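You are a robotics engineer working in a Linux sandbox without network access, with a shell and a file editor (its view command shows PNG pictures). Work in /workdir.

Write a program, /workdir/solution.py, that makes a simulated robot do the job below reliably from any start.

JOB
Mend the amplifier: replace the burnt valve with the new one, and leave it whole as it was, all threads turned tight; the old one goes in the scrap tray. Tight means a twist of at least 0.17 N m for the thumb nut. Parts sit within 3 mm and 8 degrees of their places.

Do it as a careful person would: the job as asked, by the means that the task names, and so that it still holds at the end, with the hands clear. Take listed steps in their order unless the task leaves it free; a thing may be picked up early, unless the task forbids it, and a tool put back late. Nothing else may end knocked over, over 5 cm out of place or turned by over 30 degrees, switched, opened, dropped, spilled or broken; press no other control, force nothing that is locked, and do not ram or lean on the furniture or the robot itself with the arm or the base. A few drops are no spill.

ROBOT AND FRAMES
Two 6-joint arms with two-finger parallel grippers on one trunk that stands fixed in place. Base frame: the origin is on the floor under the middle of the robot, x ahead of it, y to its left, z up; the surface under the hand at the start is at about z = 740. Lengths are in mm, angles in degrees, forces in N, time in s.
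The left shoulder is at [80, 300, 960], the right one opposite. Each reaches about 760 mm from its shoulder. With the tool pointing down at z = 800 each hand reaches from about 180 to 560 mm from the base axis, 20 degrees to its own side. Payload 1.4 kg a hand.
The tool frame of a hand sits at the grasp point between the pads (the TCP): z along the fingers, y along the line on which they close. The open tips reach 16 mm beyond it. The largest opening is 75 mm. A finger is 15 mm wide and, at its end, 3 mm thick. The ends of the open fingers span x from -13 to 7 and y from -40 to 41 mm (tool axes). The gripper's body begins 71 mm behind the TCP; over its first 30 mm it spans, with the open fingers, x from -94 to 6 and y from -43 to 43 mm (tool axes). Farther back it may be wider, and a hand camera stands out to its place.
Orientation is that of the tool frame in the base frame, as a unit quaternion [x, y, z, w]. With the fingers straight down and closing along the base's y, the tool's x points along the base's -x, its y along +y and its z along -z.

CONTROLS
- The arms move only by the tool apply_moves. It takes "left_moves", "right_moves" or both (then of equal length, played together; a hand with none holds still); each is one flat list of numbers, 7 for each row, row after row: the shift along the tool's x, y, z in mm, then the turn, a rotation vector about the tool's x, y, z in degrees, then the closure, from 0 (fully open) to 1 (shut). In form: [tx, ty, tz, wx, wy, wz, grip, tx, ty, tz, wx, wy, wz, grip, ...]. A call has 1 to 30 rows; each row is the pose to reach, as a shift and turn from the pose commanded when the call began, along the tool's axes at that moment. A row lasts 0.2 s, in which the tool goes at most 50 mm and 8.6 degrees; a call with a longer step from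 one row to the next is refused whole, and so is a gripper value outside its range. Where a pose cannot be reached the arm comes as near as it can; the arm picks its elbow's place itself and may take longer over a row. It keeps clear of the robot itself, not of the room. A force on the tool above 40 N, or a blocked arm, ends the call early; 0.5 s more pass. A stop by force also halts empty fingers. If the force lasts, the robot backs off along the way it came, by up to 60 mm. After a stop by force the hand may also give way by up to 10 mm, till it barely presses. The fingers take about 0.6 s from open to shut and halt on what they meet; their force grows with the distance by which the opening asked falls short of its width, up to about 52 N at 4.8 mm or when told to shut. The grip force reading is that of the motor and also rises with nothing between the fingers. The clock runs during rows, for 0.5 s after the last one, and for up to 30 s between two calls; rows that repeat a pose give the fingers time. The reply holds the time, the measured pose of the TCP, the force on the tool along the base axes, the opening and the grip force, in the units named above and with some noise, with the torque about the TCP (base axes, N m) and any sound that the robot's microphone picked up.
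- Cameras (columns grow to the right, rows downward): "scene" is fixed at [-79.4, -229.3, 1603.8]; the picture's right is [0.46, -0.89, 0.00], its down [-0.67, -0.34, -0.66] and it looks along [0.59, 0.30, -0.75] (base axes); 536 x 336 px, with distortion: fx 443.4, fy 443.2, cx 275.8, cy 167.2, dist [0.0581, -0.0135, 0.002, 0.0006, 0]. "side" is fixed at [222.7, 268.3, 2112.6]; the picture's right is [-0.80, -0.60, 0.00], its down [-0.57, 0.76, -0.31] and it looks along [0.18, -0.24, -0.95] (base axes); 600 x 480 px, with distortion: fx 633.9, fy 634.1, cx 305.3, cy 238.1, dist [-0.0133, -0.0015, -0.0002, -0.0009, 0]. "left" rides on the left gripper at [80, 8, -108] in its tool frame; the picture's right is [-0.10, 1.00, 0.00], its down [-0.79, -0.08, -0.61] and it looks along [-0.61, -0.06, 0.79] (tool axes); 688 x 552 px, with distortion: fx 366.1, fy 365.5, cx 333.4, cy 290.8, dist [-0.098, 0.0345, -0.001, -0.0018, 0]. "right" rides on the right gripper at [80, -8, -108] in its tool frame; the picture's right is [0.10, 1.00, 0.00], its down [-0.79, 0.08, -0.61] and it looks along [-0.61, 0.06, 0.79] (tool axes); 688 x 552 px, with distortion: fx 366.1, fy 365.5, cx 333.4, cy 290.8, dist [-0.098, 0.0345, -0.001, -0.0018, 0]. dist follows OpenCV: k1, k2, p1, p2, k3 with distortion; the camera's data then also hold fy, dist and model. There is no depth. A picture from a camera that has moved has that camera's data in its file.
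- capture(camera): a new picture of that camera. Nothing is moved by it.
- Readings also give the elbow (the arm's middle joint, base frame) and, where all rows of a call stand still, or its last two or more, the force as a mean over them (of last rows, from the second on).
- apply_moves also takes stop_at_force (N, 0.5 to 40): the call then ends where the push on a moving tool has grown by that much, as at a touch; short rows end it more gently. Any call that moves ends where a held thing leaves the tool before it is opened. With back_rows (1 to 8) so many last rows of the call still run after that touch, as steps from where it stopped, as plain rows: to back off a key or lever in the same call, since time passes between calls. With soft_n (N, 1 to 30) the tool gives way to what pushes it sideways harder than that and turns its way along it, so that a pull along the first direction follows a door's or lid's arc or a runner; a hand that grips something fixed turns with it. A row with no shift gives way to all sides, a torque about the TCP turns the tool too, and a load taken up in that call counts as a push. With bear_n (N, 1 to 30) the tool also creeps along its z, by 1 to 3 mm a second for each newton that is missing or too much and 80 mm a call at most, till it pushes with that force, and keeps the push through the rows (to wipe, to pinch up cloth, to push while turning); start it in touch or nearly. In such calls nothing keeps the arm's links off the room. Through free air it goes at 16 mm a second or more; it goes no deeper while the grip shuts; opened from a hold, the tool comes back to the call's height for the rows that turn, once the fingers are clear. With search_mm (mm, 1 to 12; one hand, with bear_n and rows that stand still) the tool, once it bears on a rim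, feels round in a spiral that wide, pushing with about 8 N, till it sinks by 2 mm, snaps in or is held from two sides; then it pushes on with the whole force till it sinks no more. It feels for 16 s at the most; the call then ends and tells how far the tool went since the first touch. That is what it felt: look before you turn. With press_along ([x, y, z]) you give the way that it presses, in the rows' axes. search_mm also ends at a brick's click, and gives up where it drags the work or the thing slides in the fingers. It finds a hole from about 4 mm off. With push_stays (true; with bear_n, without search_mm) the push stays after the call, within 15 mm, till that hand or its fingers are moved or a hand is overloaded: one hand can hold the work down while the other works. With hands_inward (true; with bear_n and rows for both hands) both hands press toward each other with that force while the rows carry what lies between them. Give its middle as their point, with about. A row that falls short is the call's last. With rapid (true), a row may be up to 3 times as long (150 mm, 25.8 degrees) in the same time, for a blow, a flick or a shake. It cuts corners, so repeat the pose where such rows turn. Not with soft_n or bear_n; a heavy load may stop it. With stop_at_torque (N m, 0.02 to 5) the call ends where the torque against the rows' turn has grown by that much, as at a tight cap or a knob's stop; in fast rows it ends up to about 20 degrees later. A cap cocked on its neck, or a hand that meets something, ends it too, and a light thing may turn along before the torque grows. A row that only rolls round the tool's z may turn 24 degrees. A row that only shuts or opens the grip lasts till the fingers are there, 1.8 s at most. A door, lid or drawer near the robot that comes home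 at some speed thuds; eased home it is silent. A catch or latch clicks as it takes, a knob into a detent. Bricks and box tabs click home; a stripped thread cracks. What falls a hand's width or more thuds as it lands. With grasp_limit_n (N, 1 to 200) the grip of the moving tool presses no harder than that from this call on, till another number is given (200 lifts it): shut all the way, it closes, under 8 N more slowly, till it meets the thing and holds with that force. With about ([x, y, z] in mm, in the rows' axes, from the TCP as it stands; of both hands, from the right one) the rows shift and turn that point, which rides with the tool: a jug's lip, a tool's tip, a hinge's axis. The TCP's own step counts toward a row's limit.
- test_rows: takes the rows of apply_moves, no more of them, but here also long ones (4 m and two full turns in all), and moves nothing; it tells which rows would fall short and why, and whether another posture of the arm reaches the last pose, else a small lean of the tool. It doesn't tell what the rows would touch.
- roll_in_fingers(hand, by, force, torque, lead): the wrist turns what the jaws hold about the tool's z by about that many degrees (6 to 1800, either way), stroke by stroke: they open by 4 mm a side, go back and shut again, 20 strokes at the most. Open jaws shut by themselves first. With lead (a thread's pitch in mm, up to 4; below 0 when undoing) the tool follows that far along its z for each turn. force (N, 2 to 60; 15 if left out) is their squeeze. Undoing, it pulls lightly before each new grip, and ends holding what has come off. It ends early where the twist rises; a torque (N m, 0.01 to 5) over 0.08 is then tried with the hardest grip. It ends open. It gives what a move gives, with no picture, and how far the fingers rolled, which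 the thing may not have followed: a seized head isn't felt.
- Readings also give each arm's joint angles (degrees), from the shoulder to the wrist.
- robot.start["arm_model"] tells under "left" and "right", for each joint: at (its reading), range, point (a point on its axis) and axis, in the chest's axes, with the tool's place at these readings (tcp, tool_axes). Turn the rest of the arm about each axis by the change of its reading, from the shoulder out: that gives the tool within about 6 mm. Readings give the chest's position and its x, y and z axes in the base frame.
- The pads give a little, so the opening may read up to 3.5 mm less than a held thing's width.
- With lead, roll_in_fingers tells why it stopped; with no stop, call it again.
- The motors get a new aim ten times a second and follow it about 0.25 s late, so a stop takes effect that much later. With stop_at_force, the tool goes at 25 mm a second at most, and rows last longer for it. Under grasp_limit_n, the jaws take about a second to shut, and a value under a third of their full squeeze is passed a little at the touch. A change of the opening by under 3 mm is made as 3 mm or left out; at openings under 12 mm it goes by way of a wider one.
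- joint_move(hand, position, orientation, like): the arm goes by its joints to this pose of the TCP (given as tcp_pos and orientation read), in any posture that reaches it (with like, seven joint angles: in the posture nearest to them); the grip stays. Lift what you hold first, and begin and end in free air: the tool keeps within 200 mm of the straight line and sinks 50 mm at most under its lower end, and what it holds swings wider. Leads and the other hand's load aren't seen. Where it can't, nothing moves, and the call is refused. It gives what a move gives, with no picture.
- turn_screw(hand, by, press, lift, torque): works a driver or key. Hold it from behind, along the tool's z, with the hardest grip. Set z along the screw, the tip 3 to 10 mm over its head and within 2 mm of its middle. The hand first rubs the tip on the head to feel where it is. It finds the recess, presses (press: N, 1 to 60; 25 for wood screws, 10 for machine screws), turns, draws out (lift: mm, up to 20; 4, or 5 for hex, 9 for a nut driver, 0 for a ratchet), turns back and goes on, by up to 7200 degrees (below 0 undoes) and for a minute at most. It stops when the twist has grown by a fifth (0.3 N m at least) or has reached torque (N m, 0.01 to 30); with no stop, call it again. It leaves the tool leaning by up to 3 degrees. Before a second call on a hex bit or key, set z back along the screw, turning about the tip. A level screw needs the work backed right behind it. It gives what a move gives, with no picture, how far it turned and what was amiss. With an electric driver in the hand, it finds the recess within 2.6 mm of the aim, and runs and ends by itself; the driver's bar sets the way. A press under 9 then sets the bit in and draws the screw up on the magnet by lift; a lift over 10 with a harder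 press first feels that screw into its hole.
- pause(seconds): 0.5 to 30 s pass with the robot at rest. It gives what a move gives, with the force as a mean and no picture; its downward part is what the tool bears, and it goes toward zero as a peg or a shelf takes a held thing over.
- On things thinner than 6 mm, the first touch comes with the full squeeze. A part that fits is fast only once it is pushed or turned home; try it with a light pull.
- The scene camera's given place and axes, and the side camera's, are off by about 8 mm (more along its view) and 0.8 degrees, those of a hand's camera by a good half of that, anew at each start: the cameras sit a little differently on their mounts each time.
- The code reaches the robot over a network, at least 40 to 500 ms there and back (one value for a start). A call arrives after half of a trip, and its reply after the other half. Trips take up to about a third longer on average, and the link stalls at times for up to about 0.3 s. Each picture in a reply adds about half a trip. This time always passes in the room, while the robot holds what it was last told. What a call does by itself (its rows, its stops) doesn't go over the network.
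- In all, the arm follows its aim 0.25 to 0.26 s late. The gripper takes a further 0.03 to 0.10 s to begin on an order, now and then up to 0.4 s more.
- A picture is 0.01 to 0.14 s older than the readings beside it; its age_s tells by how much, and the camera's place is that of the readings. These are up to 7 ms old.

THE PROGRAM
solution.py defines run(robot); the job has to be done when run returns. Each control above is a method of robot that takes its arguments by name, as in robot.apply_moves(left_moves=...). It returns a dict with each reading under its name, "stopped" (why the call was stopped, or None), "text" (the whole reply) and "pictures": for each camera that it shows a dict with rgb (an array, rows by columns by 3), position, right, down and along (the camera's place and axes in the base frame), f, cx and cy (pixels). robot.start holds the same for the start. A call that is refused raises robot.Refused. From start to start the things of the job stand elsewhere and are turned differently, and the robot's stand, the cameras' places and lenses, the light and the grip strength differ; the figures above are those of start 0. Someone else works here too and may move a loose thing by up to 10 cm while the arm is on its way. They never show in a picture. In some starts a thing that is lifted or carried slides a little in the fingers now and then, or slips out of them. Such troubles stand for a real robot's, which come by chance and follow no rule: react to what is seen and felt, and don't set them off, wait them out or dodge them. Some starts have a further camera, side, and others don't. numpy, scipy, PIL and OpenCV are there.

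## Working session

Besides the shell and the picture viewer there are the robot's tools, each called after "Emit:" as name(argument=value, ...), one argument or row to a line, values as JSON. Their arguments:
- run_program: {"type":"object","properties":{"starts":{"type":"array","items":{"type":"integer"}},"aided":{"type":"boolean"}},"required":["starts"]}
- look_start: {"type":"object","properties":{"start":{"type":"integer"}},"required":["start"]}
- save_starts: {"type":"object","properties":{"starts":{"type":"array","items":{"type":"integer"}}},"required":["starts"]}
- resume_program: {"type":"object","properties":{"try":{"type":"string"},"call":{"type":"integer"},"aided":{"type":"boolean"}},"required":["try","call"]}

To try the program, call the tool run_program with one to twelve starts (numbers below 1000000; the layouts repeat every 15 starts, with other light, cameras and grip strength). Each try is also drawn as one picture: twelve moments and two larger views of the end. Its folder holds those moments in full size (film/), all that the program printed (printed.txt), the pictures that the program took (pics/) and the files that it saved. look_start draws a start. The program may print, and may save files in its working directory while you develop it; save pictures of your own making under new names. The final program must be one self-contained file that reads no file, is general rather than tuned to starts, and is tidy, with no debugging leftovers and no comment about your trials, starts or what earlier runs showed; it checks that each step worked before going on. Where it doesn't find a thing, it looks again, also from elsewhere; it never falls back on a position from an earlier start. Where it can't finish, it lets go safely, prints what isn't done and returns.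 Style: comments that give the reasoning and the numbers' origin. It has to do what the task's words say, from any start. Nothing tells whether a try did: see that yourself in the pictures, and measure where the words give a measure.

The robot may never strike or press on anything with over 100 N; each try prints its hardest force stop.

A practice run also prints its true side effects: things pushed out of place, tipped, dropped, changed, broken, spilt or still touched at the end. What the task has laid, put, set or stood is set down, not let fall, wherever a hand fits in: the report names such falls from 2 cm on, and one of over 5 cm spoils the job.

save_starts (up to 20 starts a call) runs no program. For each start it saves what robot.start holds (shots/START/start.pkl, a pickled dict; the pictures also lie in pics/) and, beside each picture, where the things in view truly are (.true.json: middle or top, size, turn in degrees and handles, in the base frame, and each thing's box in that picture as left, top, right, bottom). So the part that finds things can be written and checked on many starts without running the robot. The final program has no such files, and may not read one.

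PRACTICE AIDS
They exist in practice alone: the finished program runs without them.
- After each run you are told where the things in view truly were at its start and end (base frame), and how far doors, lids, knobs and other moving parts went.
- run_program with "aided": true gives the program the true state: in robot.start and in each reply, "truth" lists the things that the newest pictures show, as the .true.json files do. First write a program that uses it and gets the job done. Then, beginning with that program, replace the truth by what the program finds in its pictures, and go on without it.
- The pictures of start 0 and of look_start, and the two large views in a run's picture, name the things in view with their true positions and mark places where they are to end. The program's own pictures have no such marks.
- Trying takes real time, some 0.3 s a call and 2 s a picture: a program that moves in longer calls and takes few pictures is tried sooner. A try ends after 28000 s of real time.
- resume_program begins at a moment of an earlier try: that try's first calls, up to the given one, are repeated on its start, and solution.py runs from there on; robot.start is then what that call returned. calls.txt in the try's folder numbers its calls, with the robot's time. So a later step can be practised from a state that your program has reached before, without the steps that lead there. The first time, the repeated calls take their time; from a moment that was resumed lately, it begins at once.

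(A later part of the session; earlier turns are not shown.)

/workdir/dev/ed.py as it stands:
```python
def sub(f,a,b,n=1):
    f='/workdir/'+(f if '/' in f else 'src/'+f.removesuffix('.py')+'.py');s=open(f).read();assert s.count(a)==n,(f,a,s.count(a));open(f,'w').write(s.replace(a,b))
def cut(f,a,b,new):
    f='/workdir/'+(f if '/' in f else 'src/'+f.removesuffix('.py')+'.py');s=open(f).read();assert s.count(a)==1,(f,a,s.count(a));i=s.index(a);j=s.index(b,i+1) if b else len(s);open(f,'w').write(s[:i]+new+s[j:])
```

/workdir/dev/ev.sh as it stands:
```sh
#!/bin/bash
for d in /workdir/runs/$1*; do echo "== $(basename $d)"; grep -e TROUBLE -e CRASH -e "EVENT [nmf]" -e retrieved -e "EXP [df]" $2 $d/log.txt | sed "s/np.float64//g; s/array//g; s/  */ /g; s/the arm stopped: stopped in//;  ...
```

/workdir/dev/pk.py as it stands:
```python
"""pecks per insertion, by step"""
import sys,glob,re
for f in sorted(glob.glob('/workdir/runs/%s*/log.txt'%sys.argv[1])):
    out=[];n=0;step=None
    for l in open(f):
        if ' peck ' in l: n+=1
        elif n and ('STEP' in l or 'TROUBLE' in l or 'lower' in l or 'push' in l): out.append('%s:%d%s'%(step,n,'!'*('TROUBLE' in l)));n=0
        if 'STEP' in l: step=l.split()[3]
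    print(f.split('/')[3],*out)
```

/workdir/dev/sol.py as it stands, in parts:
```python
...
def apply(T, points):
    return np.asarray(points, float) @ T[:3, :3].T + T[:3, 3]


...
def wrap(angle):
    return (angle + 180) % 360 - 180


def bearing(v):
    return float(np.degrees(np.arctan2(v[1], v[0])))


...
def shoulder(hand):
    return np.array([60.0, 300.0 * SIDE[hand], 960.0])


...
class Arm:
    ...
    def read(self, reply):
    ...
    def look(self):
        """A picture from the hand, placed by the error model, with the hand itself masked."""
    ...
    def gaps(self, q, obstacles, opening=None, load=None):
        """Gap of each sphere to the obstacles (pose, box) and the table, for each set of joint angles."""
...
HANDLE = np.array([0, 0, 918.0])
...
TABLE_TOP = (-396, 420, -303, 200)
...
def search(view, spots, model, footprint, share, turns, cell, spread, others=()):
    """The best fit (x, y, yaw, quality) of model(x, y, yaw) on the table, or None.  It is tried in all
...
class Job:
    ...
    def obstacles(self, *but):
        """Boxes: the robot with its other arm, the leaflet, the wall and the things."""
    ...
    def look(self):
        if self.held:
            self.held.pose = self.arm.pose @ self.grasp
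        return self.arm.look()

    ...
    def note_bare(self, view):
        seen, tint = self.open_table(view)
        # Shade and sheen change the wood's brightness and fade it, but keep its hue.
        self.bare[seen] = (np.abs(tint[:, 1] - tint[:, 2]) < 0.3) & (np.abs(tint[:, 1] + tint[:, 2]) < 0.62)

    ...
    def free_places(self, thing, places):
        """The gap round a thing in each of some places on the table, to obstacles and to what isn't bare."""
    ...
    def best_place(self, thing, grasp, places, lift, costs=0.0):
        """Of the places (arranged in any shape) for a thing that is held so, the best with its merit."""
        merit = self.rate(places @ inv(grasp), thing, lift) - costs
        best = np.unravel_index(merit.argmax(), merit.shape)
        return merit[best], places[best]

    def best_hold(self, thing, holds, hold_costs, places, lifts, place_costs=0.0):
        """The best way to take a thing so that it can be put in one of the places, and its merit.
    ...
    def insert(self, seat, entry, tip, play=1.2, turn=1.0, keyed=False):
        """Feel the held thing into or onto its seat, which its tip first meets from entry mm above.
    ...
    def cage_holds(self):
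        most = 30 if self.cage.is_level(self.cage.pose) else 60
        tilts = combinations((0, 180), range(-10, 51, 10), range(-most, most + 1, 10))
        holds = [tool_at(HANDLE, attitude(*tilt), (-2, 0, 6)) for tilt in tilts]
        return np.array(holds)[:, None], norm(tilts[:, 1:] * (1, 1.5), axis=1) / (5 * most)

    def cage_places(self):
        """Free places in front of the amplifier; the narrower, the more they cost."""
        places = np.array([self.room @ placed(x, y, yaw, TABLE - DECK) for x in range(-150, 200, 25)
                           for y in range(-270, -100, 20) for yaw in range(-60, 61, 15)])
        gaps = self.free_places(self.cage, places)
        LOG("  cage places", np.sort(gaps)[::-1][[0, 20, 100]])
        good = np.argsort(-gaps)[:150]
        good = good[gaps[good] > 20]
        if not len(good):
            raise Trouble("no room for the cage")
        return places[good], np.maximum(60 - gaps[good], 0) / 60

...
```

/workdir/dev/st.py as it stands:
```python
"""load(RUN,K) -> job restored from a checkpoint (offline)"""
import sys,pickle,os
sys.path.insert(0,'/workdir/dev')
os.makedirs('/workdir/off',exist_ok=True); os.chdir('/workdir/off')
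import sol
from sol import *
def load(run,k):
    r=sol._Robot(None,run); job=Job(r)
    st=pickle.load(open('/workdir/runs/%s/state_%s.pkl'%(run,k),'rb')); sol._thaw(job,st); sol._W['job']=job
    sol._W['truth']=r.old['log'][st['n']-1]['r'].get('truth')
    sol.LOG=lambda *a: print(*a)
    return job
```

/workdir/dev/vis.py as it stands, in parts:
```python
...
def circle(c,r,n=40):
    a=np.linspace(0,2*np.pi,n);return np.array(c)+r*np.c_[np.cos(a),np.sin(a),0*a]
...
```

Emit:
run_program(
  starts=[220,221,222,223,224,225],
  aided=true,
)

```text
start 220: the program ran to its end; ended at 1780 s after 656 calls; force stops 0; side effects: none; picture: runs/061_start220/film.png
truly, at the start (base frame, mm): valve cage middle [425.0, -170.0, 860.0], turned -135.0 degrees; preamp valve middle [467.0, -128.0, 821.0], turned -135.0 degrees; new valve middle [402.0, -28.0, 755.0], turned -163.0 degrees; rectifier valve middle [383.0, -213.0, 826.0], turned -135.0 degrees; thumb nut middle [496.0, -99.0, 897.0], turned -135.0 degrees; thumb nut middle [354.0, -242.0, 897.0], turned -135.0 degrees; burnt valve middle [425.0, -170.0, 831.0], turned -135.0 degrees; amp scrap top [542.0, 54.0, 744.0], turned 94.0 degrees; amplifier chassis middle [448.0, -193.0, 822.0], turned -135.0 degrees; amplifier tone knob middle [352.0, -180.0, 775.0], turned to -135.0 degrees (shut -135.0, open 135.0); red bar magnet middle [319.0, -401.0, 752.0], turned -135.0 degrees; amplifier volume knob middle [386.0, -146.0, 775.0], turned to -135.0 degrees (shut -135.0, open 135.0); brass base plate middle [270.0, -352.0, 760.0], turned -135.0 degrees; blue bar magnet middle [349.0, -431.0, 752.0], turned -135.0 degrees; bass pickup cover middle [395.0, -482.0, 750.0], turned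 -135.0 degrees; cream bobbin middle [163.0, -441.0, 746.0], turned -135.0 degrees
truly, at the end (base frame, mm): valve cage middle [424.0, -170.0, 860.0], turned -135.0 degrees; preamp valve middle [467.0, -128.0, 821.0], turned -135.0 degrees; new valve middle [425.0, -170.0, 831.0], turned -135.0 degrees; rectifier valve middle [383.0, -213.0, 826.0], turned -135.0 degrees; thumb nut middle [496.0, -99.0, 897.0], turned -165.0 degrees; thumb nut middle [354.0, -242.0, 897.0], turned -98.0 degrees; burnt valve middle [548.0, 51.0, 759.0], turned 80.0 degrees; amp scrap top [542.0, 54.0, 744.0], turned 94.0 degrees; brass base plate middle [270.0, -352.0, 760.0], turned -135.0 degrees; amplifier tone knob middle [352.0, -180.0, 775.0], turned to -135.0 degrees (shut -135.0, open 135.0); red bar magnet middle [319.0, -401.0, 752.0], turned -135.0 degrees; blue bar magnet middle [349.0, -431.0, 752.0], turned -135.0 degrees; amplifier chassis middle [448.0, -193.0, 822.0], turned -135.0 degrees; amplifier volume knob middle [386.0, -146.0, 775.0], turned to -135.0 degrees (shut -135.0, open 135.0); bass pickup cover middle [395.0, -482.0, 750.0], turned -135.0 degrees; cream bobbin middle [163.0, -441.0, 746.0], turned -135.0 degrees
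truly, parts that move: amplifier tone knob turns from -135 (shut) to 135 (open) degrees: -135 at the start, -135 to -135 on the way, -135 at the end; amplifier volume knob turns from -135 (shut) to 135 (open) degrees: -135 at the start, -135 to -135 on the way, -135 at the end
a nut is tight at 0.34 N m
a nut is tight at 0.33 N m
The amplifier is mended.

start 221: the program ran to its end; ended at 1629 s after 664 calls; force stops 0; side effects: none; picture: runs/061_start221/film.png
truly, at the start (base frame, mm): valve cage middle [425.0, -170.0, 860.0], turned -135.0 degrees; preamp valve middle [467.0, -128.0, 821.0], turned -135.0 degrees; new valve middle [537.0, 53.0, 755.0], turned 32.0 degrees; rectifier valve middle [383.0, -213.0, 826.0], turned -135.0 degrees; thumb nut middle [496.0, -99.0, 897.0], turned -135.0 degrees; thumb nut middle [354.0, -242.0, 897.0], turned -135.0 degrees; burnt valve middle [425.0, -170.0, 831.0], turned -135.0 degrees; amp scrap top [684.0, -104.0, 744.0], turned -156.0 degrees; amplifier chassis middle [448.0, -193.0, 822.0], turned -135.0 degrees; amplifier tone knob middle [352.0, -180.0, 775.0], turned to -135.0 degrees (shut -135.0, open 135.0); red bar magnet middle [319.0, -401.0, 752.0], turned -135.0 degrees; blue bar magnet middle [349.0, -431.0, 752.0], turned -135.0 degrees; brass base plate middle [270.0, -352.0, 760.0], turned -135.0 degrees; amplifier volume knob middle [386.0, -146.0, 775.0], turned to -135.0 degrees (shut -135.0, open 135.0); bass pickup cover middle [395.0, -482.0, 750.0], turned -135.0 degrees; cream bobbin middle [163.0, -441.0, 746.0], turned -135.0 degrees
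truly, at the end (base frame, mm): valve cage middle [424.0, -171.0, 860.0], turned -135.0 degrees; preamp valve middle [467.0, -128.0, 821.0], turned -135.0 degrees; new valve middle [425.0, -170.0, 831.0], turned -132.0 degrees; rectifier valve middle [383.0, -213.0, 826.0], turned -135.0 degrees; thumb nut middle [496.0, -99.0, 897.0], turned 80.0 degrees; thumb nut middle [354.0, -242.0, 897.0], turned -92.0 degrees; burnt valve middle [687.0, -106.0, 759.0], turned 42.0 degrees; amp scrap top [684.0, -104.0, 744.0], turned -156.0 degrees; amplifier tone knob middle [352.0, -180.0, 775.0], turned to -135.0 degrees (shut -135.0, open 135.0); brass base plate middle [270.0, -352.0, 760.0], turned -135.0 degrees; red bar magnet middle [319.0, -401.0, 752.0], turned -135.0 degrees; amplifier chassis middle [448.0, -193.0, 822.0], turned -135.0 degrees; blue bar magnet middle [349.0, -431.0, 752.0], turned -135.0 degrees; amplifier volume knob middle [386.0, -146.0, 775.0], turned to -135.0 degrees (shut -135.0, open 135.0); bass pickup cover middle [395.0, -482.0, 750.0], turned -135.0 degrees; cream bobbin middle [163.0, -441.0, 746.0], turned -135.0 degrees
truly, parts that move: amplifier tone knob turns from -135 (shut) to 135 (open) degrees: -135 at the start, -135 to -135 on the way, -135 at the end; amplifier volume knob turns from -135 (shut) to 135 (open) degrees: -135 at the start, -135 to -135 on the way, -135 at the end
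a nut is tight at 0.43 N m
a nut is tight at 0.34 N m
The amplifier is mended.

start 222: the program ran to its end; ended at 1606 s after 591 calls; force stops 0; side effects: none; picture: runs/061_start222/film.png
truly, at the start (base frame, mm): valve cage middle [421.0, 180.0, 860.0], turned -90.0 degrees; preamp valve middle [421.0, 240.0, 821.0], turned -90.0 degrees; new valve middle [346.0, 298.0, 755.0], turned 174.0 degrees; rectifier valve middle [421.0, 120.0, 826.0], turned -90.0 degrees; thumb nut middle [421.0, 281.0, 897.0], turned -90.0 degrees; thumb nut middle [421.0, 79.0, 897.0], turned -90.0 degrees; burnt valve middle [421.0, 180.0, 831.0], turned -90.0 degrees; amp scrap top [557.0, 405.0, 744.0], turned -85.0 degrees; black bobbin middle [427.0, -314.0, 746.0], turned -90.0 degrees; cream bobbin middle [427.0, -196.0, 746.0], turned -90.0 degrees; amplifier volume knob middle [376.0, 170.0, 775.0], turned to -135.0 degrees (shut -135.0, open 135.0); amplifier chassis middle [453.0, 180.0, 822.0], turned -90.0 degrees; amplifier tone knob middle [376.0, 122.0, 775.0], turned to -135.0 degrees (shut -135.0, open 135.0); brass base plate middle [440.0, -58.0, 760.0], turned -90.0 degrees; red bar magnet middle [509.0, -58.0, 752.0], turned -90.0 degrees; scrap tray middle [557.0, 405.0, 753.0], turned -85.0 degrees
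truly, at the end (base frame, mm): valve cage middle [420.0, 180.0, 860.0], turned -90.0 degrees; preamp valve middle [421.0, 240.0, 821.0], turned -90.0 degrees; new valve middle [421.0, 180.0, 831.0], turned -90.0 degrees; thumb nut middle [421.0, 281.0, 897.0], turned -164.0 degrees; thumb nut middle [421.0, 79.0, 897.0], turned 143.0 degrees; burnt valve middle [564.0, 404.0, 759.0], turned 57.0 degrees; amp scrap top [557.0, 405.0, 744.0], turned -85.0 degrees; black bobbin middle [427.0, -314.0, 746.0], turned -90.0 degrees; amplifier volume knob middle [376.0, 170.0, 775.0], turned to -135.0 degrees (shut -135.0, open 135.0); cream bobbin middle [427.0, -196.0, 746.0], turned -90.0 degrees; amplifier chassis middle [453.0, 180.0, 822.0], turned -90.0 degrees; amplifier tone knob middle [376.0, 122.0, 775.0], turned to -135.0 degrees (shut -135.0, open 135.0); brass base plate middle [440.0, -58.0, 760.0], turned -90.0 degrees; scrap tray middle [557.0, 405.0, 753.0], turned -85.0 degrees; red bar magnet middle [509.0, -58.0, 752.0], turned -90.0 degrees; blue bar magnet middle [551.0, -58.0, 752.0], turned -90.0 degrees
truly, parts that move: amplifier volume knob turns from -135 (shut) to 135 (open) degrees: -135 at the start, -135 to -135 on the way, -135 at the end; amplifier tone knob turns from -135 (shut) to 135 (open) degrees: -135 at the start, -135 to -135 on the way, -135 at the end
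a nut is tight at 0.42 N m
a nut is tight at 0.38 N m
The amplifier is mended.

start 223: the program ran to its end; ended at 1855 s after 658 calls; force stops 0; side effects: none; picture: runs/061_start223/film.png
truly, at the start (base frame, mm): valve cage middle [425.0, -170.0, 860.0], turned -135.0 degrees; preamp valve middle [467.0, -128.0, 821.0], turned -135.0 degrees; new valve middle [516.0, 58.0, 755.0], turned -18.0 degrees; rectifier valve middle [383.0, -213.0, 826.0], turned -135.0 degrees; thumb nut middle [496.0, -99.0, 897.0], turned -135.0 degrees; thumb nut middle [354.0, -242.0, 897.0], turned -135.0 degrees; burnt valve middle [425.0, -170.0, 831.0], turned -135.0 degrees; amp scrap top [365.0, -39.0, 744.0], turned 108.0 degrees; amplifier chassis middle [448.0, -193.0, 822.0], turned -135.0 degrees; amplifier tone knob middle [352.0, -180.0, 775.0], turned to -135.0 degrees (shut -135.0, open 135.0); red bar magnet middle [319.0, -401.0, 752.0], turned -135.0 degrees; amplifier volume knob middle [386.0, -146.0, 775.0], turned to -135.0 degrees (shut -135.0, open 135.0); brass base plate middle [270.0, -352.0, 760.0], turned -135.0 degrees; blue bar magnet middle [349.0, -431.0, 752.0], turned -135.0 degrees; bass pickup cover middle [395.0, -482.0, 750.0], turned -135.0 degrees; scrap tray middle [365.0, -39.0, 753.0], turned 108.0 degrees
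truly, at the end (base frame, mm): valve cage middle [424.0, -171.0, 860.0], turned -135.0 degrees; preamp valve middle [467.0, -128.0, 821.0], turned -135.0 degrees; new valve middle [425.0, -170.0, 831.0], turned -136.0 degrees; rectifier valve middle [383.0, -213.0, 826.0], turned -135.0 degrees; thumb nut middle [496.0, -99.0, 897.0], turned 168.0 degrees; thumb nut middle [354.0, -242.0, 897.0], turned -90.0 degrees; burnt valve middle [367.0, -32.0, 759.0], turned 127.0 degrees; amp scrap top [365.0, -39.0, 744.0], turned 108.0 degrees; brass base plate middle [270.0, -352.0, 760.0], turned -135.0 degrees; amplifier tone knob middle [352.0, -180.0, 775.0], turned to -135.0 degrees (shut -135.0, open 135.0); red bar magnet middle [319.0, -401.0, 752.0], turned -135.0 degrees; blue bar magnet middle [349.0, -431.0, 752.0], turned -135.0 degrees; amplifier chassis middle [448.0, -193.0, 822.0], turned -135.0 degrees; amplifier volume knob middle [386.0, -146.0, 775.0], turned to -135.0 degrees (shut -135.0, open 135.0); bass pickup cover middle [395.0, -482.0, 750.0], turned -135.0 degrees; cream bobbin middle [163.0, -441.0, 746.0], turned -135.0 degrees
truly, parts that move: amplifier tone knob turns from -135 (shut) to 135 (open) degrees: -135 at the start, -135 to -135 on the way, -135 at the end; amplifier volume knob turns from -135 (shut) to 135 (open) degrees: -135 at the start, -135 to -135 on the way, -135 at the end
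taking off the cage: no room for the cage
a nut is tight at 0.36 N m
a nut is tight at 0.36 N m
The amplifier is mended.

start 224: the program ran to its end; ended at 1614 s after 673 calls; force stops 0; side effects: none; picture: runs/061_start224/film.png
truly, at the start (base frame, mm): valve cage middle [425.0, -170.0, 860.0], turned -135.0 degrees; preamp valve middle [467.0, -128.0, 821.0], turned -135.0 degrees; new valve middle [403.0, -17.0, 755.0], turned 137.0 degrees; rectifier valve middle [383.0, -213.0, 826.0], turned -135.0 degrees; thumb nut middle [496.0, -99.0, 897.0], turned -135.0 degrees; thumb nut middle [354.0, -242.0, 897.0], turned -135.0 degrees; burnt valve middle [425.0, -170.0, 831.0], turned -135.0 degrees; amp scrap top [632.0, -56.0, 744.0], turned -161.0 degrees; amplifier chassis middle [448.0, -193.0, 822.0], turned -135.0 degrees; amplifier tone knob middle [352.0, -180.0, 775.0], turned to -135.0 degrees (shut -135.0, open 135.0); red bar magnet middle [319.0, -401.0, 752.0], turned -135.0 degrees; amplifier volume knob middle [386.0, -146.0, 775.0], turned to -135.0 degrees (shut -135.0, open 135.0); brass base plate middle [270.0, -352.0, 760.0], turned -135.0 degrees; blue bar magnet middle [349.0, -431.0, 752.0], turned -135.0 degrees; bass pickup cover middle [395.0, -482.0, 750.0], turned -135.0 degrees; cream bobbin middle [163.0, -441.0, 746.0], turned -135.0 degrees
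truly, at the end (base frame, mm): valve cage middle [424.0, -171.0, 860.0], turned -135.0 degrees; preamp valve middle [467.0, -128.0, 821.0], turned -135.0 degrees; new valve middle [425.0, -170.0, 831.0], turned -133.0 degrees; rectifier valve middle [383.0, -213.0, 826.0], turned -135.0 degrees; thumb nut middle [496.0, -99.0, 897.0], turned 177.0 degrees; thumb nut middle [354.0, -242.0, 897.0], turned -74.0 degrees; burnt valve middle [636.0, -44.0, 759.0], turned 173.0 degrees; amp scrap top [632.0, -56.0, 744.0], turned -161.0 degrees; brass base plate middle [270.0, -352.0, 760.0], turned -135.0 degrees; amplifier tone knob middle [352.0, -180.0, 775.0], turned to -135.0 degrees (shut -135.0, open 135.0); red bar magnet middle [319.0, -401.0, 752.0], turned -135.0 degrees; blue bar magnet middle [349.0, -431.0, 752.0], turned -135.0 degrees; amplifier volume knob middle [386.0, -146.0, 775.0], turned to -135.0 degrees (shut -135.0, open 135.0); amplifier chassis middle [448.0, -193.0, 822.0], turned -135.0 degrees; cream bobbin middle [163.0, -441.0, 746.0], turned -135.0 degrees; bass pickup cover middle [395.0, -482.0, 750.0], turned -135.0 degrees
truly, parts that move: amplifier tone knob turns from -135 (shut) to 135 (open) degrees: -135 at the start, -135 to -135 on the way, -135 at the end; amplifier volume knob turns from -135 (shut) to 135 (open) degrees: -135 at the start, -135 to -135 on the way, -135 at the end
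a nut is tight at 0.49 N m
a nut is tight at 0.33 N m
The amplifier is mended.

start 225: the program ran to its end; ended at 1833 s after 688 calls; force stops 0; side effects: none; picture: runs/061_start225/film.png
truly, at the start (base frame, mm): valve cage middle [425.0, -170.0, 860.0], turned -135.0 degrees; preamp valve middle [467.0, -128.0, 821.0], turned -135.0 degrees; new valve middle [414.0, -79.0, 755.0], turned 144.0 degrees; rectifier valve middle [383.0, -213.0, 826.0], turned -135.0 degrees; thumb nut middle [496.0, -99.0, 897.0], turned -135.0 degrees; thumb nut middle [354.0, -242.0, 897.0], turned -135.0 degrees; burnt valve middle [425.0, -170.0, 831.0], turned -135.0 degrees; amp scrap top [660.0, -9.0, 744.0], turned 168.0 degrees; amplifier chassis middle [448.0, -193.0, 822.0], turned -135.0 degrees; amplifier tone knob middle [352.0, -180.0, 775.0], turned to -135.0 degrees (shut -135.0, open 135.0); red bar magnet middle [319.0, -401.0, 752.0], turned -135.0 degrees; brass base plate middle [270.0, -352.0, 760.0], turned -135.0 degrees; amplifier volume knob middle [386.0, -146.0, 775.0], turned to -135.0 degrees (shut -135.0, open 135.0); blue bar magnet middle [349.0, -431.0, 752.0], turned -135.0 degrees; bass pickup cover middle [395.0, -482.0, 750.0], turned -135.0 degrees; cream bobbin middle [163.0, -441.0, 746.0], turned -135.0 degrees
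truly, at the end (base frame, mm): valve cage middle [424.0, -170.0, 860.0], turned -135.0 degrees; preamp valve middle [467.0, -128.0, 821.0], turned -135.0 degrees; new valve middle [425.0, -170.0, 831.0], turned -134.0 degrees; rectifier valve middle [383.0, -213.0, 826.0], turned -135.0 degrees; thumb nut middle [496.0, -99.0, 897.0], turned -138.0 degrees; thumb nut middle [354.0, -242.0, 897.0], turned -103.0 degrees; burnt valve middle [664.0, -4.0, 759.0], turned 172.0 degrees; amp scrap top [660.0, -9.0, 744.0], turned 168.0 degrees; brass base plate middle [270.0, -352.0, 760.0], turned -135.0 degrees; amplifier tone knob middle [352.0, -180.0, 775.0], turned to -135.0 degrees (shut -135.0, open 135.0); red bar magnet middle [319.0, -401.0, 752.0], turned -135.0 degrees; amplifier chassis middle [448.0, -193.0, 822.0], turned -135.0 degrees; amplifier volume knob middle [386.0, -146.0, 775.0], turned to -135.0 degrees (shut -135.0, open 135.0); blue bar magnet middle [349.0, -431.0, 752.0], turned -135.0 degrees; bass pickup cover middle [395.0, -482.0, 750.0], turned -135.0 degrees; cream bobbin middle [163.0, -441.0, 746.0], turned -135.0 degrees
truly, parts that move: amplifier tone knob turns from -135 (shut) to 135 (open) degrees: -135 at the start, -135 to -135 on the way, -135 at the end; amplifier volume knob turns from -135 (shut) to 135 (open) degrees: -135 at the start, -135 to -135 on the way, -135 at the end
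a nut is tight at 0.32 N m
screwing on a nut: the nut is not where it should be
a nut is tight at 0.38 N m
The amplifier is mended.
```

```bash
cd /workdir; python3 dev/pk.py 061; sh dev/ev.sh 061 | grep -v "retrieved nut"; sed -n '/STEP 6/,/STEP 7/p' runs/061_start223/log.txt | grep -v settle | cut -c1-150; grep -h "cage places" runs/0[56]*/log.txt | awk '{gsub(/[][]/," "); print int($5), int($6), int($7)}' | sort -n | head -12
```

```text
061_start220 3:2 8:2 11:2 12:1 13:1
061_start221 3:5 8:1 11:1 12:1 13:1
061_start222 3:1 8:1 11:1 12:1 13:1
061_start223 3:1 8:1 11:1 12:1 13:1
061_start224 3:2 8:1 11:2 12:1 13:3
061_start225 3:5 8:1 11:1 12:1 13:1
== 061_start220
[253 772s] EVENT nut at [417.8 27. 747. ] tilt 0
== 061_start221
== 061_start222
[235 704s] EVENT nut at [302.1 317.7 747. ] tilt 0
[361 982s] EVENT nut at [304. 329.7 747. ] tilt 0
== 061_start223
[260 800s] TROUBLE no room for the cage [park_cage, cage_places]
== 061_start224
== 061_start225
[426 1117s] EVENT nut at [554.1 36.7 747. ] tilt 0
[526 1403s] TROUBLE the nut is not where it should be [replace_nut, start_nut, pick, confirm]
[258 793s] STEP 6 taking off the cage call 258 real 510.84
[260 800s]   cage places [ 15.98   3.76 -12.29]
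[260 800s] TROUBLE no room for the cage ['park_cage', 'cage_places']
[266 813s]   cage places [ 25.54   4.   -10.49]
[266 813s]   hold cage 0.16 (array([  5.39,  -0.  , 921.31]), array([-0.64,  0.  , -0.77]))
[270 820s]   match cage (0.67, 220, array([ 0.13,  0.07,  0.18, -0.02, -0.05, -0.05]), 0.5)
[277 834s]   grip cage 9.8
[277 834s]   cage places [ 25.54   4.   -10.49]
[277 834s]   cage place [-150. -250.  -56.] 0.0
[282 851s]   match cage (0.68, 221, array([-0.26, -0.07,  0.39, -0.1 , -0.07,  0.11]), 0.6)
[282 851s]   truth off [ 0.  -1.6 -1.7] z 827 tilt 1/1.0 yaw -135/-134
[286 860s]   lower [-2.57 -7.77 -0.4  -0.41  0.09 -0.05] [-1.6, -1.3, 9.7] off [ 0.9 -0.3  0.4] z 804 tilt 0/0.4 yaw -135/-134
[290 865s]   match cage (0.62, 233, array([ 0.84,  0.5 ,  1.58,  0.35, -0.28,  0.13]), 3.5)
[290 865s]   parked off [-0.  -0.9 -1.2] z 804 tilt 0/0.2 yaw -135/-134
[290 865s] STEP 7 scrapping the burnt valve call 290 real 541.17
15 3 -12
22 2 -11
22 2 -11
25 4 -10
25 4 -10
34 19 5
34 19 5
35 26 8
35 26 8
36 18 -2
36 18 -2
37 27 9
```

```bash
cd /workdir; cat > dev/t_cp.py <<'EOF'
import sys,time; sys.path.insert(0,'/workdir/dev')
from st import *
import glob
def draw(job):
    nx=len(np.unique(job.ground[:,0])); b=job.bare.reshape(nx,-1)
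    im=cv2.resize(np.uint8(b.T[::-1]*150+50),None,fx=6,fy=6,interpolation=0); im=cv2.cvtColor(im,cv2.COLOR_GRAY2BGR)
    def px(p): q=apply(inv(job.room),p); return np.int32(np.c_[q[...,0].ravel()-TABLE_TOP[0], im.shape[0]-(q[...,1].ravel()-TABLE_TOP[2])])
    for pose,bx in job.obstacles():
        if bx[4]>900 and pose[2,3]==0: continue
        c=np.array([(bx[0],bx[2],745),(bx[1],bx[2],745),(bx[1],bx[3],745),(bx[0],bx[3],745)],float)
        if abs(pose[2,3])>1: c[:,2]=0
        cv2.polylines(im,[px(apply(pose,c))],True,(0,0,255),1)
    return im,px
if __name__=='__main__':
    ims=[]
    for run,k in (('061_start223','c259'),('061_start223','c269')):
        job=load(run,k); im,px=draw(job)
        cv2.circle(im,tuple(px(shoulder(job.arm.hand))[0]),5,(255,0,0),-1)
        ims.append(im)
    cv2.imwrite('/workdir/v/a.png',np.vstack(ims))
EOF
ls runs/061_start223/state_c2[56]*; python3 dev/t_cp.py
```

```text
runs/061_start223/state_c252.pkl
runs/061_start223/state_c255.pkl
runs/061_start223/state_c257.pkl
runs/061_start223/state_c259.pkl
runs/061_start223/state_c265.pkl
runs/061_start223/state_c269.pkl
```

View /workdir/v/a.png

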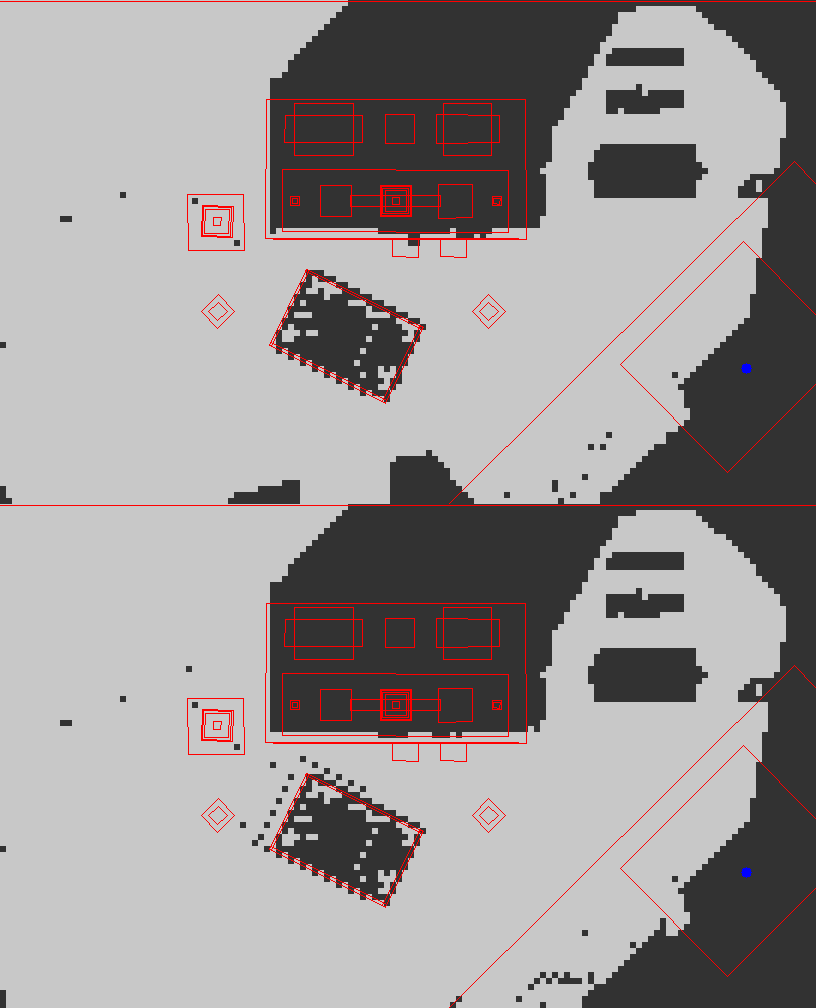

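```bash
cd /workdir; python3 - <<'EOF'
import sys
sys.path.insert(0,'/workdir/dev')
from ed import *
sub('60_nuts','for y in range(-270, -100, 20) for yaw','for y in range(-270, -100, 15) for yaw')
sub('60_nuts','''        good = np.argsort(-gaps)[:150]
        good = good[gaps[good] > 20]
''','''        good = np.argsort(-gaps)[:200]
        good = good[gaps[good] > 10]
''')
EOF
python3 build.py; cat > dev/t_cp2.py <<'EOF'
import sys,time; sys.path.insert(0,'/workdir/dev')
from st import *
import glob,re
for run in ('061_start223','058_start208','061_start220','061_start222','060_start219','059_start212'):
    n=int(re.search(r'\[(\d+) \d+s\]   cage places',open('/workdir/runs/%s/log.txt'%run).read())[1])
    job=load(run,'c%d'%(n-1)); sol.LOG=lambda *a:None
    r=job.robot.old['log'][n-1]['r']; job.arm.robot=type('R',(),dict(capture=lambda s,**k:r))()
    job.note_bare(job.look()); t=time.time()
    places,costs=job.cage_places()
    lifts=job.CAGE_LIFT+HANDLE[2]-apply(job.cage.pose,HANDLE)[2], job.CAGE_LIFT-places[0,2,3]
    m,hold=job.best_hold(job.cage,*job.cage_holds(),places,lifts,costs)
    m2,p=job.best_place(job.cage,inv(hold),places,lifts[1],costs)
    print(run,len(places),round(m,2),apply(inv(job.amp),p[:3,3]),round(wrap(bearing(p[:2,0])-bearing(job.amp[:2,0]))),job.free_places(job.cage,p[None]),round(time.time()-t,1))
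EOF
python3 dev/t_cp2.py
```

```text
061_start223 8 0.03 [-125. -225.  -56.] -15 [16.] 0.4
058_start208 12 0.11 [-125. -255.  -56.] 0 [21.55] 0.4
061_start220 138 0.57 [  25. -180.  -56.] 30 [46.] 1.1
061_start222 69 0.35 [  25. -150.  -56.] 15 [33.79] 0.6
060_start219 200 0.66 [-100. -225.  -56.] 0 [52.] 0.9
059_start212 80 0.46 [  -0. -210.  -56.] 15 [40.] 0.9
```

Emit:
run_program(
  starts=[226,227,238,253,232,236],
  aided=true,
)

```text
start 226: the program ran to its end; ended at 1668 s after 670 calls; force stops 0; side effects: none; picture: runs/062_start226/film.png
truly, at the start (base frame, mm): valve cage middle [425.0, -170.0, 860.0], turned -135.0 degrees; preamp valve middle [467.0, -128.0, 821.0], turned -135.0 degrees; new valve middle [393.0, -86.0, 755.0], turned 156.0 degrees; rectifier valve middle [383.0, -213.0, 826.0], turned -135.0 degrees; thumb nut middle [496.0, -99.0, 897.0], turned -135.0 degrees; thumb nut middle [354.0, -242.0, 897.0], turned -135.0 degrees; burnt valve middle [425.0, -170.0, 831.0], turned -135.0 degrees; amp scrap top [657.0, -69.0, 744.0], turned -112.0 degrees; amplifier chassis middle [448.0, -193.0, 822.0], turned -135.0 degrees; amplifier tone knob middle [352.0, -180.0, 775.0], turned to -135.0 degrees (shut -135.0, open 135.0); red bar magnet middle [319.0, -401.0, 752.0], turned -135.0 degrees; blue bar magnet middle [349.0, -431.0, 752.0], turned -135.0 degrees; brass base plate middle [270.0, -352.0, 760.0], turned -135.0 degrees; amplifier volume knob middle [386.0, -146.0, 775.0], turned to -135.0 degrees (shut -135.0, open 135.0); bass pickup cover middle [395.0, -482.0, 750.0], turned -135.0 degrees; cream bobbin middle [163.0, -441.0, 746.0], turned -135.0 degrees
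truly, at the end (base frame, mm): valve cage middle [424.0, -170.0, 860.0], turned -135.0 degrees; preamp valve middle [467.0, -128.0, 821.0], turned -135.0 degrees; new valve middle [425.0, -170.0, 831.0], turned -134.0 degrees; rectifier valve middle [383.0, -213.0, 826.0], turned -135.0 degrees; thumb nut middle [496.0, -99.0, 897.0], turned -178.0 degrees; thumb nut middle [354.0, -242.0, 897.0], turned -105.0 degrees; burnt valve middle [673.0, -54.0, 759.0], turned 60.0 degrees; amp scrap top [657.0, -69.0, 744.0], turned -112.0 degrees; brass base plate middle [270.0, -352.0, 760.0], turned -135.0 degrees; amplifier tone knob middle [352.0, -180.0, 775.0], turned to -135.0 degrees (shut -135.0, open 135.0); red bar magnet middle [319.0, -401.0, 752.0], turned -135.0 degrees; blue bar magnet middle [349.0, -431.0, 752.0], turned -135.0 degrees; amplifier volume knob middle [386.0, -146.0, 775.0], turned to -135.0 degrees (shut -135.0, open 135.0); amplifier chassis middle [448.0, -193.0, 822.0], turned -135.0 degrees; bass pickup cover middle [395.0, -482.0, 750.0], turned -135.0 degrees; cream bobbin middle [163.0, -441.0, 746.0], turned -135.0 degrees
truly, parts that move: amplifier tone knob turns from -135 (shut) to 135 (open) degrees: -135 at the start, -135 to -135 on the way, -135 at the end; amplifier volume knob turns from -135 (shut) to 135 (open) degrees: -135 at the start, -135 to -135 on the way, -135 at the end
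a nut is tight at 0.28 N m
screwing on a nut: the nut is not where it should be
a nut is tight at 0.34 N m
The amplifier is mended.

start 227: the program ran to its end; ended at 1666 s after 648 calls; force stops 0; side effects: none; picture: runs/062_start227/film.png
truly, at the start (base frame, mm): valve cage middle [460.0, -206.0, 860.0], turned -135.0 degrees; preamp valve middle [503.0, -163.0, 821.0], turned -135.0 degrees; new valve middle [447.0, -79.0, 755.0], turned 66.0 degrees; rectifier valve middle [418.0, -248.0, 826.0], turned -135.0 degrees; thumb nut middle [532.0, -134.0, 897.0], turned -135.0 degrees; thumb nut middle [389.0, -277.0, 897.0], turned -135.0 degrees; burnt valve middle [460.0, -206.0, 831.0], turned -135.0 degrees; amp scrap top [526.0, 56.0, 744.0], turned 101.0 degrees; brass base plate middle [305.0, -387.0, 760.0], turned -135.0 degrees; amplifier tone knob middle [387.0, -215.0, 775.0], turned to -135.0 degrees (shut -135.0, open 135.0); red bar magnet middle [354.0, -436.0, 752.0], turned -135.0 degrees; amplifier volume knob middle [421.0, -181.0, 775.0], turned to -135.0 degrees (shut -135.0, open 135.0); amplifier chassis middle [483.0, -228.0, 822.0], turned -135.0 degrees; blue bar magnet middle [384.0, -466.0, 752.0], turned -135.0 degrees; cream bobbin middle [199.0, -476.0, 746.0], turned -135.0 degrees; bass pickup cover middle [430.0, -518.0, 750.0], turned -135.0 degrees
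truly, at the end (base frame, mm): valve cage middle [460.0, -206.0, 860.0], turned -135.0 degrees; preamp valve middle [503.0, -163.0, 821.0], turned -135.0 degrees; new valve middle [460.0, -206.0, 831.0], turned -134.0 degrees; rectifier valve middle [418.0, -248.0, 826.0], turned -135.0 degrees; thumb nut middle [532.0, -134.0, 897.0], turned -102.0 degrees; thumb nut middle [389.0, -277.0, 897.0], turned 104.0 degrees; burnt valve middle [532.0, 61.0, 759.0], turned 102.0 degrees; amp scrap top [526.0, 56.0, 744.0], turned 101.0 degrees; amplifier tone knob middle [387.0, -215.0, 775.0], turned to -135.0 degrees (shut -135.0, open 135.0); brass base plate middle [305.0, -387.0, 760.0], turned -135.0 degrees; amplifier volume knob middle [421.0, -181.0, 775.0], turned to -135.0 degrees (shut -135.0, open 135.0); red bar magnet middle [354.0, -436.0, 752.0], turned -135.0 degrees; amplifier chassis middle [483.0, -228.0, 822.0], turned -135.0 degrees; blue bar magnet middle [384.0, -466.0, 752.0], turned -135.0 degrees; cream bobbin middle [199.0, -476.0, 746.0], turned -135.0 degrees; bass pickup cover middle [430.0, -518.0, 750.0], turned -135.0 degrees
truly, parts that move: amplifier tone knob turns from -135 (shut) to 135 (open) degrees: -135 at the start, -135 to -135 on the way, -135 at the end; amplifier volume knob turns from -135 (shut) to 135 (open) degrees: -135 at the start, -135 to -135 on the way, -135 at the end
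a nut is tight at 0.36 N m
a nut is tight at 0.39 N m
The amplifier is mended.

start 238: the program ran to its end; ended at 1615 s after 626 calls; force stops 0; side effects: none; picture: runs/062_start238/film.png
truly, at the start (base frame, mm): valve cage middle [425.0, -170.0, 860.0], turned -135.0 degrees; preamp valve middle [467.0, -128.0, 821.0], turned -135.0 degrees; new valve middle [516.0, 58.0, 755.0], turned -18.0 degrees; rectifier valve middle [383.0, -213.0, 826.0], turned -135.0 degrees; thumb nut middle [496.0, -99.0, 897.0], turned -135.0 degrees; thumb nut middle [354.0, -242.0, 897.0], turned -135.0 degrees; burnt valve middle [425.0, -170.0, 831.0], turned -135.0 degrees; amp scrap top [365.0, -39.0, 744.0], turned 108.0 degrees; amplifier chassis middle [448.0, -193.0, 822.0], turned -135.0 degrees; amplifier tone knob middle [352.0, -180.0, 775.0], turned to -135.0 degrees (shut -135.0, open 135.0); red bar magnet middle [319.0, -401.0, 752.0], turned -135.0 degrees; amplifier volume knob middle [386.0, -146.0, 775.0], turned to -135.0 degrees (shut -135.0, open 135.0); brass base plate middle [270.0, -352.0, 760.0], turned -135.0 degrees; blue bar magnet middle [349.0, -431.0, 752.0], turned -135.0 degrees; bass pickup cover middle [395.0, -482.0, 750.0], turned -135.0 degrees; scrap tray middle [365.0, -39.0, 753.0], turned 108.0 degrees
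truly, at the end (base frame, mm): valve cage middle [424.0, -171.0, 860.0], turned -135.0 degrees; preamp valve middle [467.0, -128.0, 821.0], turned -135.0 degrees; new valve middle [425.0, -170.0, 831.0], turned -133.0 degrees; rectifier valve middle [383.0, -213.0, 826.0], turned -135.0 degrees; thumb nut middle [496.0, -99.0, 897.0], turned 168.0 degrees; thumb nut middle [354.0, -242.0, 897.0], turned -98.0 degrees; burnt valve middle [371.0, -28.0, 759.0], turned 126.0 degrees; amp scrap top [365.0, -39.0, 744.0], turned 108.0 degrees; brass base plate middle [270.0, -352.0, 760.0], turned -135.0 degrees; amplifier tone knob middle [352.0, -180.0, 775.0], turned to -135.0 degrees (shut -135.0, open 135.0); red bar magnet middle [319.0, -401.0, 752.0], turned -135.0 degrees; blue bar magnet middle [349.0, -431.0, 752.0], turned -135.0 degrees; amplifier chassis middle [448.0, -193.0, 822.0], turned -135.0 degrees; amplifier volume knob middle [386.0, -146.0, 775.0], turned to -135.0 degrees (shut -135.0, open 135.0); bass pickup cover middle [395.0, -482.0, 750.0], turned -135.0 degrees; cream bobbin middle [163.0, -441.0, 746.0], turned -135.0 degrees
truly, parts that move: amplifier tone knob turns from -135 (shut) to 135 (open) degrees: -135 at the start, -135 to -135 on the way, -135 at the end; amplifier volume knob turns from -135 (shut) to 135 (open) degrees: -135 at the start, -135 to -135 on the way, -135 at the end
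a nut is tight at 0.36 N m
a nut is tight at 0.34 N m
The amplifier is mended.

start 253: the program ran to its end; ended at 1689 s after 657 calls; force stops 0; side effects: none; picture: runs/062_start253/film.png
truly, at the start (base frame, mm): valve cage middle [425.0, -170.0, 860.0], turned -135.0 degrees; preamp valve middle [467.0, -128.0, 821.0], turned -135.0 degrees; new valve middle [516.0, 58.0, 755.0], turned -18.0 degrees; rectifier valve middle [383.0, -213.0, 826.0], turned -135.0 degrees; thumb nut middle [496.0, -99.0, 897.0], turned -135.0 degrees; thumb nut middle [354.0, -242.0, 897.0], turned -135.0 degrees; burnt valve middle [425.0, -170.0, 831.0], turned -135.0 degrees; amp scrap top [365.0, -39.0, 744.0], turned 108.0 degrees; amplifier chassis middle [448.0, -193.0, 822.0], turned -135.0 degrees; amplifier tone knob middle [352.0, -180.0, 775.0], turned to -135.0 degrees (shut -135.0, open 135.0); red bar magnet middle [319.0, -401.0, 752.0], turned -135.0 degrees; amplifier volume knob middle [386.0, -146.0, 775.0], turned to -135.0 degrees (shut -135.0, open 135.0); brass base plate middle [270.0, -352.0, 760.0], turned -135.0 degrees; blue bar magnet middle [349.0, -431.0, 752.0], turned -135.0 degrees; bass pickup cover middle [395.0, -482.0, 750.0], turned -135.0 degrees; scrap tray middle [365.0, -39.0, 753.0], turned 108.0 degrees
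truly, at the end (base frame, mm): valve cage middle [424.0, -171.0, 860.0], turned -135.0 degrees; preamp valve middle [467.0, -128.0, 821.0], turned -135.0 degrees; new valve middle [425.0, -170.0, 831.0], turned -136.0 degrees; rectifier valve middle [383.0, -213.0, 826.0], turned -135.0 degrees; thumb nut middle [496.0, -99.0, 897.0], turned -158.0 degrees; thumb nut middle [354.0, -242.0, 897.0], turned -88.0 degrees; burnt valve middle [369.0, -31.0, 759.0], turned 124.0 degrees; amp scrap top [365.0, -39.0, 744.0], turned 108.0 degrees; brass base plate middle [270.0, -352.0, 760.0], turned -135.0 degrees; amplifier tone knob middle [352.0, -180.0, 775.0], turned to -135.0 degrees (shut -135.0, open 135.0); red bar magnet middle [319.0, -401.0, 752.0], turned -135.0 degrees; blue bar magnet middle [349.0, -431.0, 752.0], turned -135.0 degrees; amplifier chassis middle [448.0, -193.0, 822.0], turned -135.0 degrees; amplifier volume knob middle [386.0, -146.0, 775.0], turned to -135.0 degrees (shut -135.0, open 135.0); bass pickup cover middle [395.0, -482.0, 750.0], turned -135.0 degrees; cream bobbin middle [163.0, -441.0, 746.0], turned -135.0 degrees
truly, parts that move: amplifier tone knob turns from -135 (shut) to 135 (open) degrees: -135 at the start, -135 to -135 on the way, -135 at the end; amplifier volume knob turns from -135 (shut) to 135 (open) degrees: -135 at the start, -135 to -135 on the way, -135 at the end
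a nut is tight at 0.37 N m
a nut is tight at 0.40 N m
The amplifier is mended.

start 232: the program ran to its end; ended at 1707 s after 620 calls; force stops 0; side effects: none; picture: runs/062_start232/film.png
truly, at the start (base frame, mm): valve cage middle [425.0, -170.0, 860.0], turned -135.0 degrees; preamp valve middle [467.0, -128.0, 821.0], turned -135.0 degrees; new valve middle [408.0, -69.0, 755.0], turned -117.0 degrees; rectifier valve middle [383.0, -213.0, 826.0], turned -135.0 degrees; thumb nut middle [496.0, -99.0, 897.0], turned -135.0 degrees; thumb nut middle [354.0, -242.0, 897.0], turned -135.0 degrees; burnt valve middle [425.0, -170.0, 831.0], turned -135.0 degrees; amp scrap top [608.0, 20.0, 744.0], turned 18.0 degrees; amplifier chassis middle [448.0, -193.0, 822.0], turned -135.0 degrees; amplifier tone knob middle [352.0, -180.0, 775.0], turned to -135.0 degrees (shut -135.0, open 135.0); red bar magnet middle [319.0, -401.0, 752.0], turned -135.0 degrees; brass base plate middle [270.0, -352.0, 760.0], turned -135.0 degrees; amplifier volume knob middle [386.0, -146.0, 775.0], turned to -135.0 degrees (shut -135.0, open 135.0); blue bar magnet middle [349.0, -431.0, 752.0], turned -135.0 degrees; bass pickup cover middle [395.0, -482.0, 750.0], turned -135.0 degrees; cream bobbin middle [163.0, -441.0, 746.0], turned -135.0 degrees
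truly, at the end (base frame, mm): valve cage middle [424.0, -171.0, 860.0], turned -135.0 degrees; preamp valve middle [467.0, -128.0, 821.0], turned -135.0 degrees; new valve middle [425.0, -170.0, 831.0], turned -133.0 degrees; rectifier valve middle [383.0, -213.0, 826.0], turned -135.0 degrees; thumb nut middle [496.0, -99.0, 897.0], turned -158.0 degrees; thumb nut middle [354.0, -242.0, 897.0], turned -112.0 degrees; burnt valve middle [625.0, 38.0, 759.0], turned -164.0 degrees; amp scrap top [608.0, 20.0, 744.0], turned 18.0 degrees; brass base plate middle [270.0, -352.0, 760.0], turned -135.0 degrees; amplifier tone knob middle [352.0, -180.0, 775.0], turned to -135.0 degrees (shut -135.0, open 135.0); red bar magnet middle [319.0, -401.0, 752.0], turned -135.0 degrees; amplifier chassis middle [448.0, -193.0, 822.0], turned -135.0 degrees; amplifier volume knob middle [386.0, -146.0, 775.0], turned to -135.0 degrees (shut -135.0, open 135.0); blue bar magnet middle [349.0, -431.0, 752.0], turned -135.0 degrees; bass pickup cover middle [395.0, -482.0, 750.0], turned -135.0 degrees; cream bobbin middle [163.0, -441.0, 746.0], turned -135.0 degrees
truly, parts that move: amplifier tone knob turns from -135 (shut) to 135 (open) degrees: -135 at the start, -135 to -135 on the way, -135 at the end; amplifier volume knob turns from -135 (shut) to 135 (open) degrees: -135 at the start, -135 to -135 on the way, -135 at the end
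a nut is tight at 0.51 N m
a nut is tight at 0.49 N m
The amplifier is mended.

start 236: the program ran to its end; ended at 1838 s after 689 calls; force stops 0; side effects: none; picture: runs/062_start236/film.png
truly, at the start (base frame, mm): valve cage middle [425.0, -170.0, 860.0], turned -135.0 degrees; preamp valve middle [467.0, -128.0, 821.0], turned -135.0 degrees; new valve middle [537.0, 53.0, 755.0], turned 32.0 degrees; rectifier valve middle [383.0, -213.0, 826.0], turned -135.0 degrees; thumb nut middle [496.0, -99.0, 897.0], turned -135.0 degrees; thumb nut middle [354.0, -242.0, 897.0], turned -135.0 degrees; burnt valve middle [425.0, -170.0, 831.0], turned -135.0 degrees; amp scrap top [684.0, -104.0, 744.0], turned -156.0 degrees; amplifier chassis middle [448.0, -193.0, 822.0], turned -135.0 degrees; amplifier tone knob middle [352.0, -180.0, 775.0], turned to -135.0 degrees (shut -135.0, open 135.0); red bar magnet middle [319.0, -401.0, 752.0], turned -135.0 degrees; blue bar magnet middle [349.0, -431.0, 752.0], turned -135.0 degrees; brass base plate middle [270.0, -352.0, 760.0], turned -135.0 degrees; amplifier volume knob middle [386.0, -146.0, 775.0], turned to -135.0 degrees (shut -135.0, open 135.0); bass pickup cover middle [395.0, -482.0, 750.0], turned -135.0 degrees; cream bobbin middle [163.0, -441.0, 746.0], turned -135.0 degrees
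truly, at the end (base frame, mm): valve cage middle [424.0, -171.0, 860.0], turned -135.0 degrees; preamp valve middle [467.0, -128.0, 821.0], turned -135.0 degrees; new valve middle [425.0, -170.0, 831.0], turned -137.0 degrees; rectifier valve middle [383.0, -213.0, 826.0], turned -135.0 degrees; thumb nut middle [496.0, -99.0, 897.0], turned 160.0 degrees; thumb nut middle [354.0, -242.0, 897.0], turned -60.0 degrees; burnt valve middle [711.0, -107.0, 759.0], turned -150.0 degrees; amp scrap top [684.0, -104.0, 744.0], turned -156.0 degrees; amplifier tone knob middle [352.0, -180.0, 775.0], turned to -135.0 degrees (shut -135.0, open 135.0); brass base plate middle [270.0, -352.0, 760.0], turned -135.0 degrees; red bar magnet middle [319.0, -401.0, 752.0], turned -135.0 degrees; amplifier chassis middle [448.0, -193.0, 822.0], turned -135.0 degrees; blue bar magnet middle [349.0, -431.0, 752.0], turned -135.0 degrees; amplifier volume knob middle [386.0, -146.0, 775.0], turned to -135.0 degrees (shut -135.0, open 135.0); bass pickup cover middle [395.0, -482.0, 750.0], turned -135.0 degrees; cream bobbin middle [163.0, -441.0, 746.0], turned -135.0 degrees
truly, parts that move: amplifier tone knob turns from -135 (shut) to 135 (open) degrees: -135 at the start, -135 to -135 on the way, -135 at the end; amplifier volume knob turns from -135 (shut) to 135 (open) degrees: -135 at the start, -135 to -135 on the way, -135 at the end
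a nut is tight at 0.35 N m
a nut is tight at 0.37 N m
The amplifier is mended.
```

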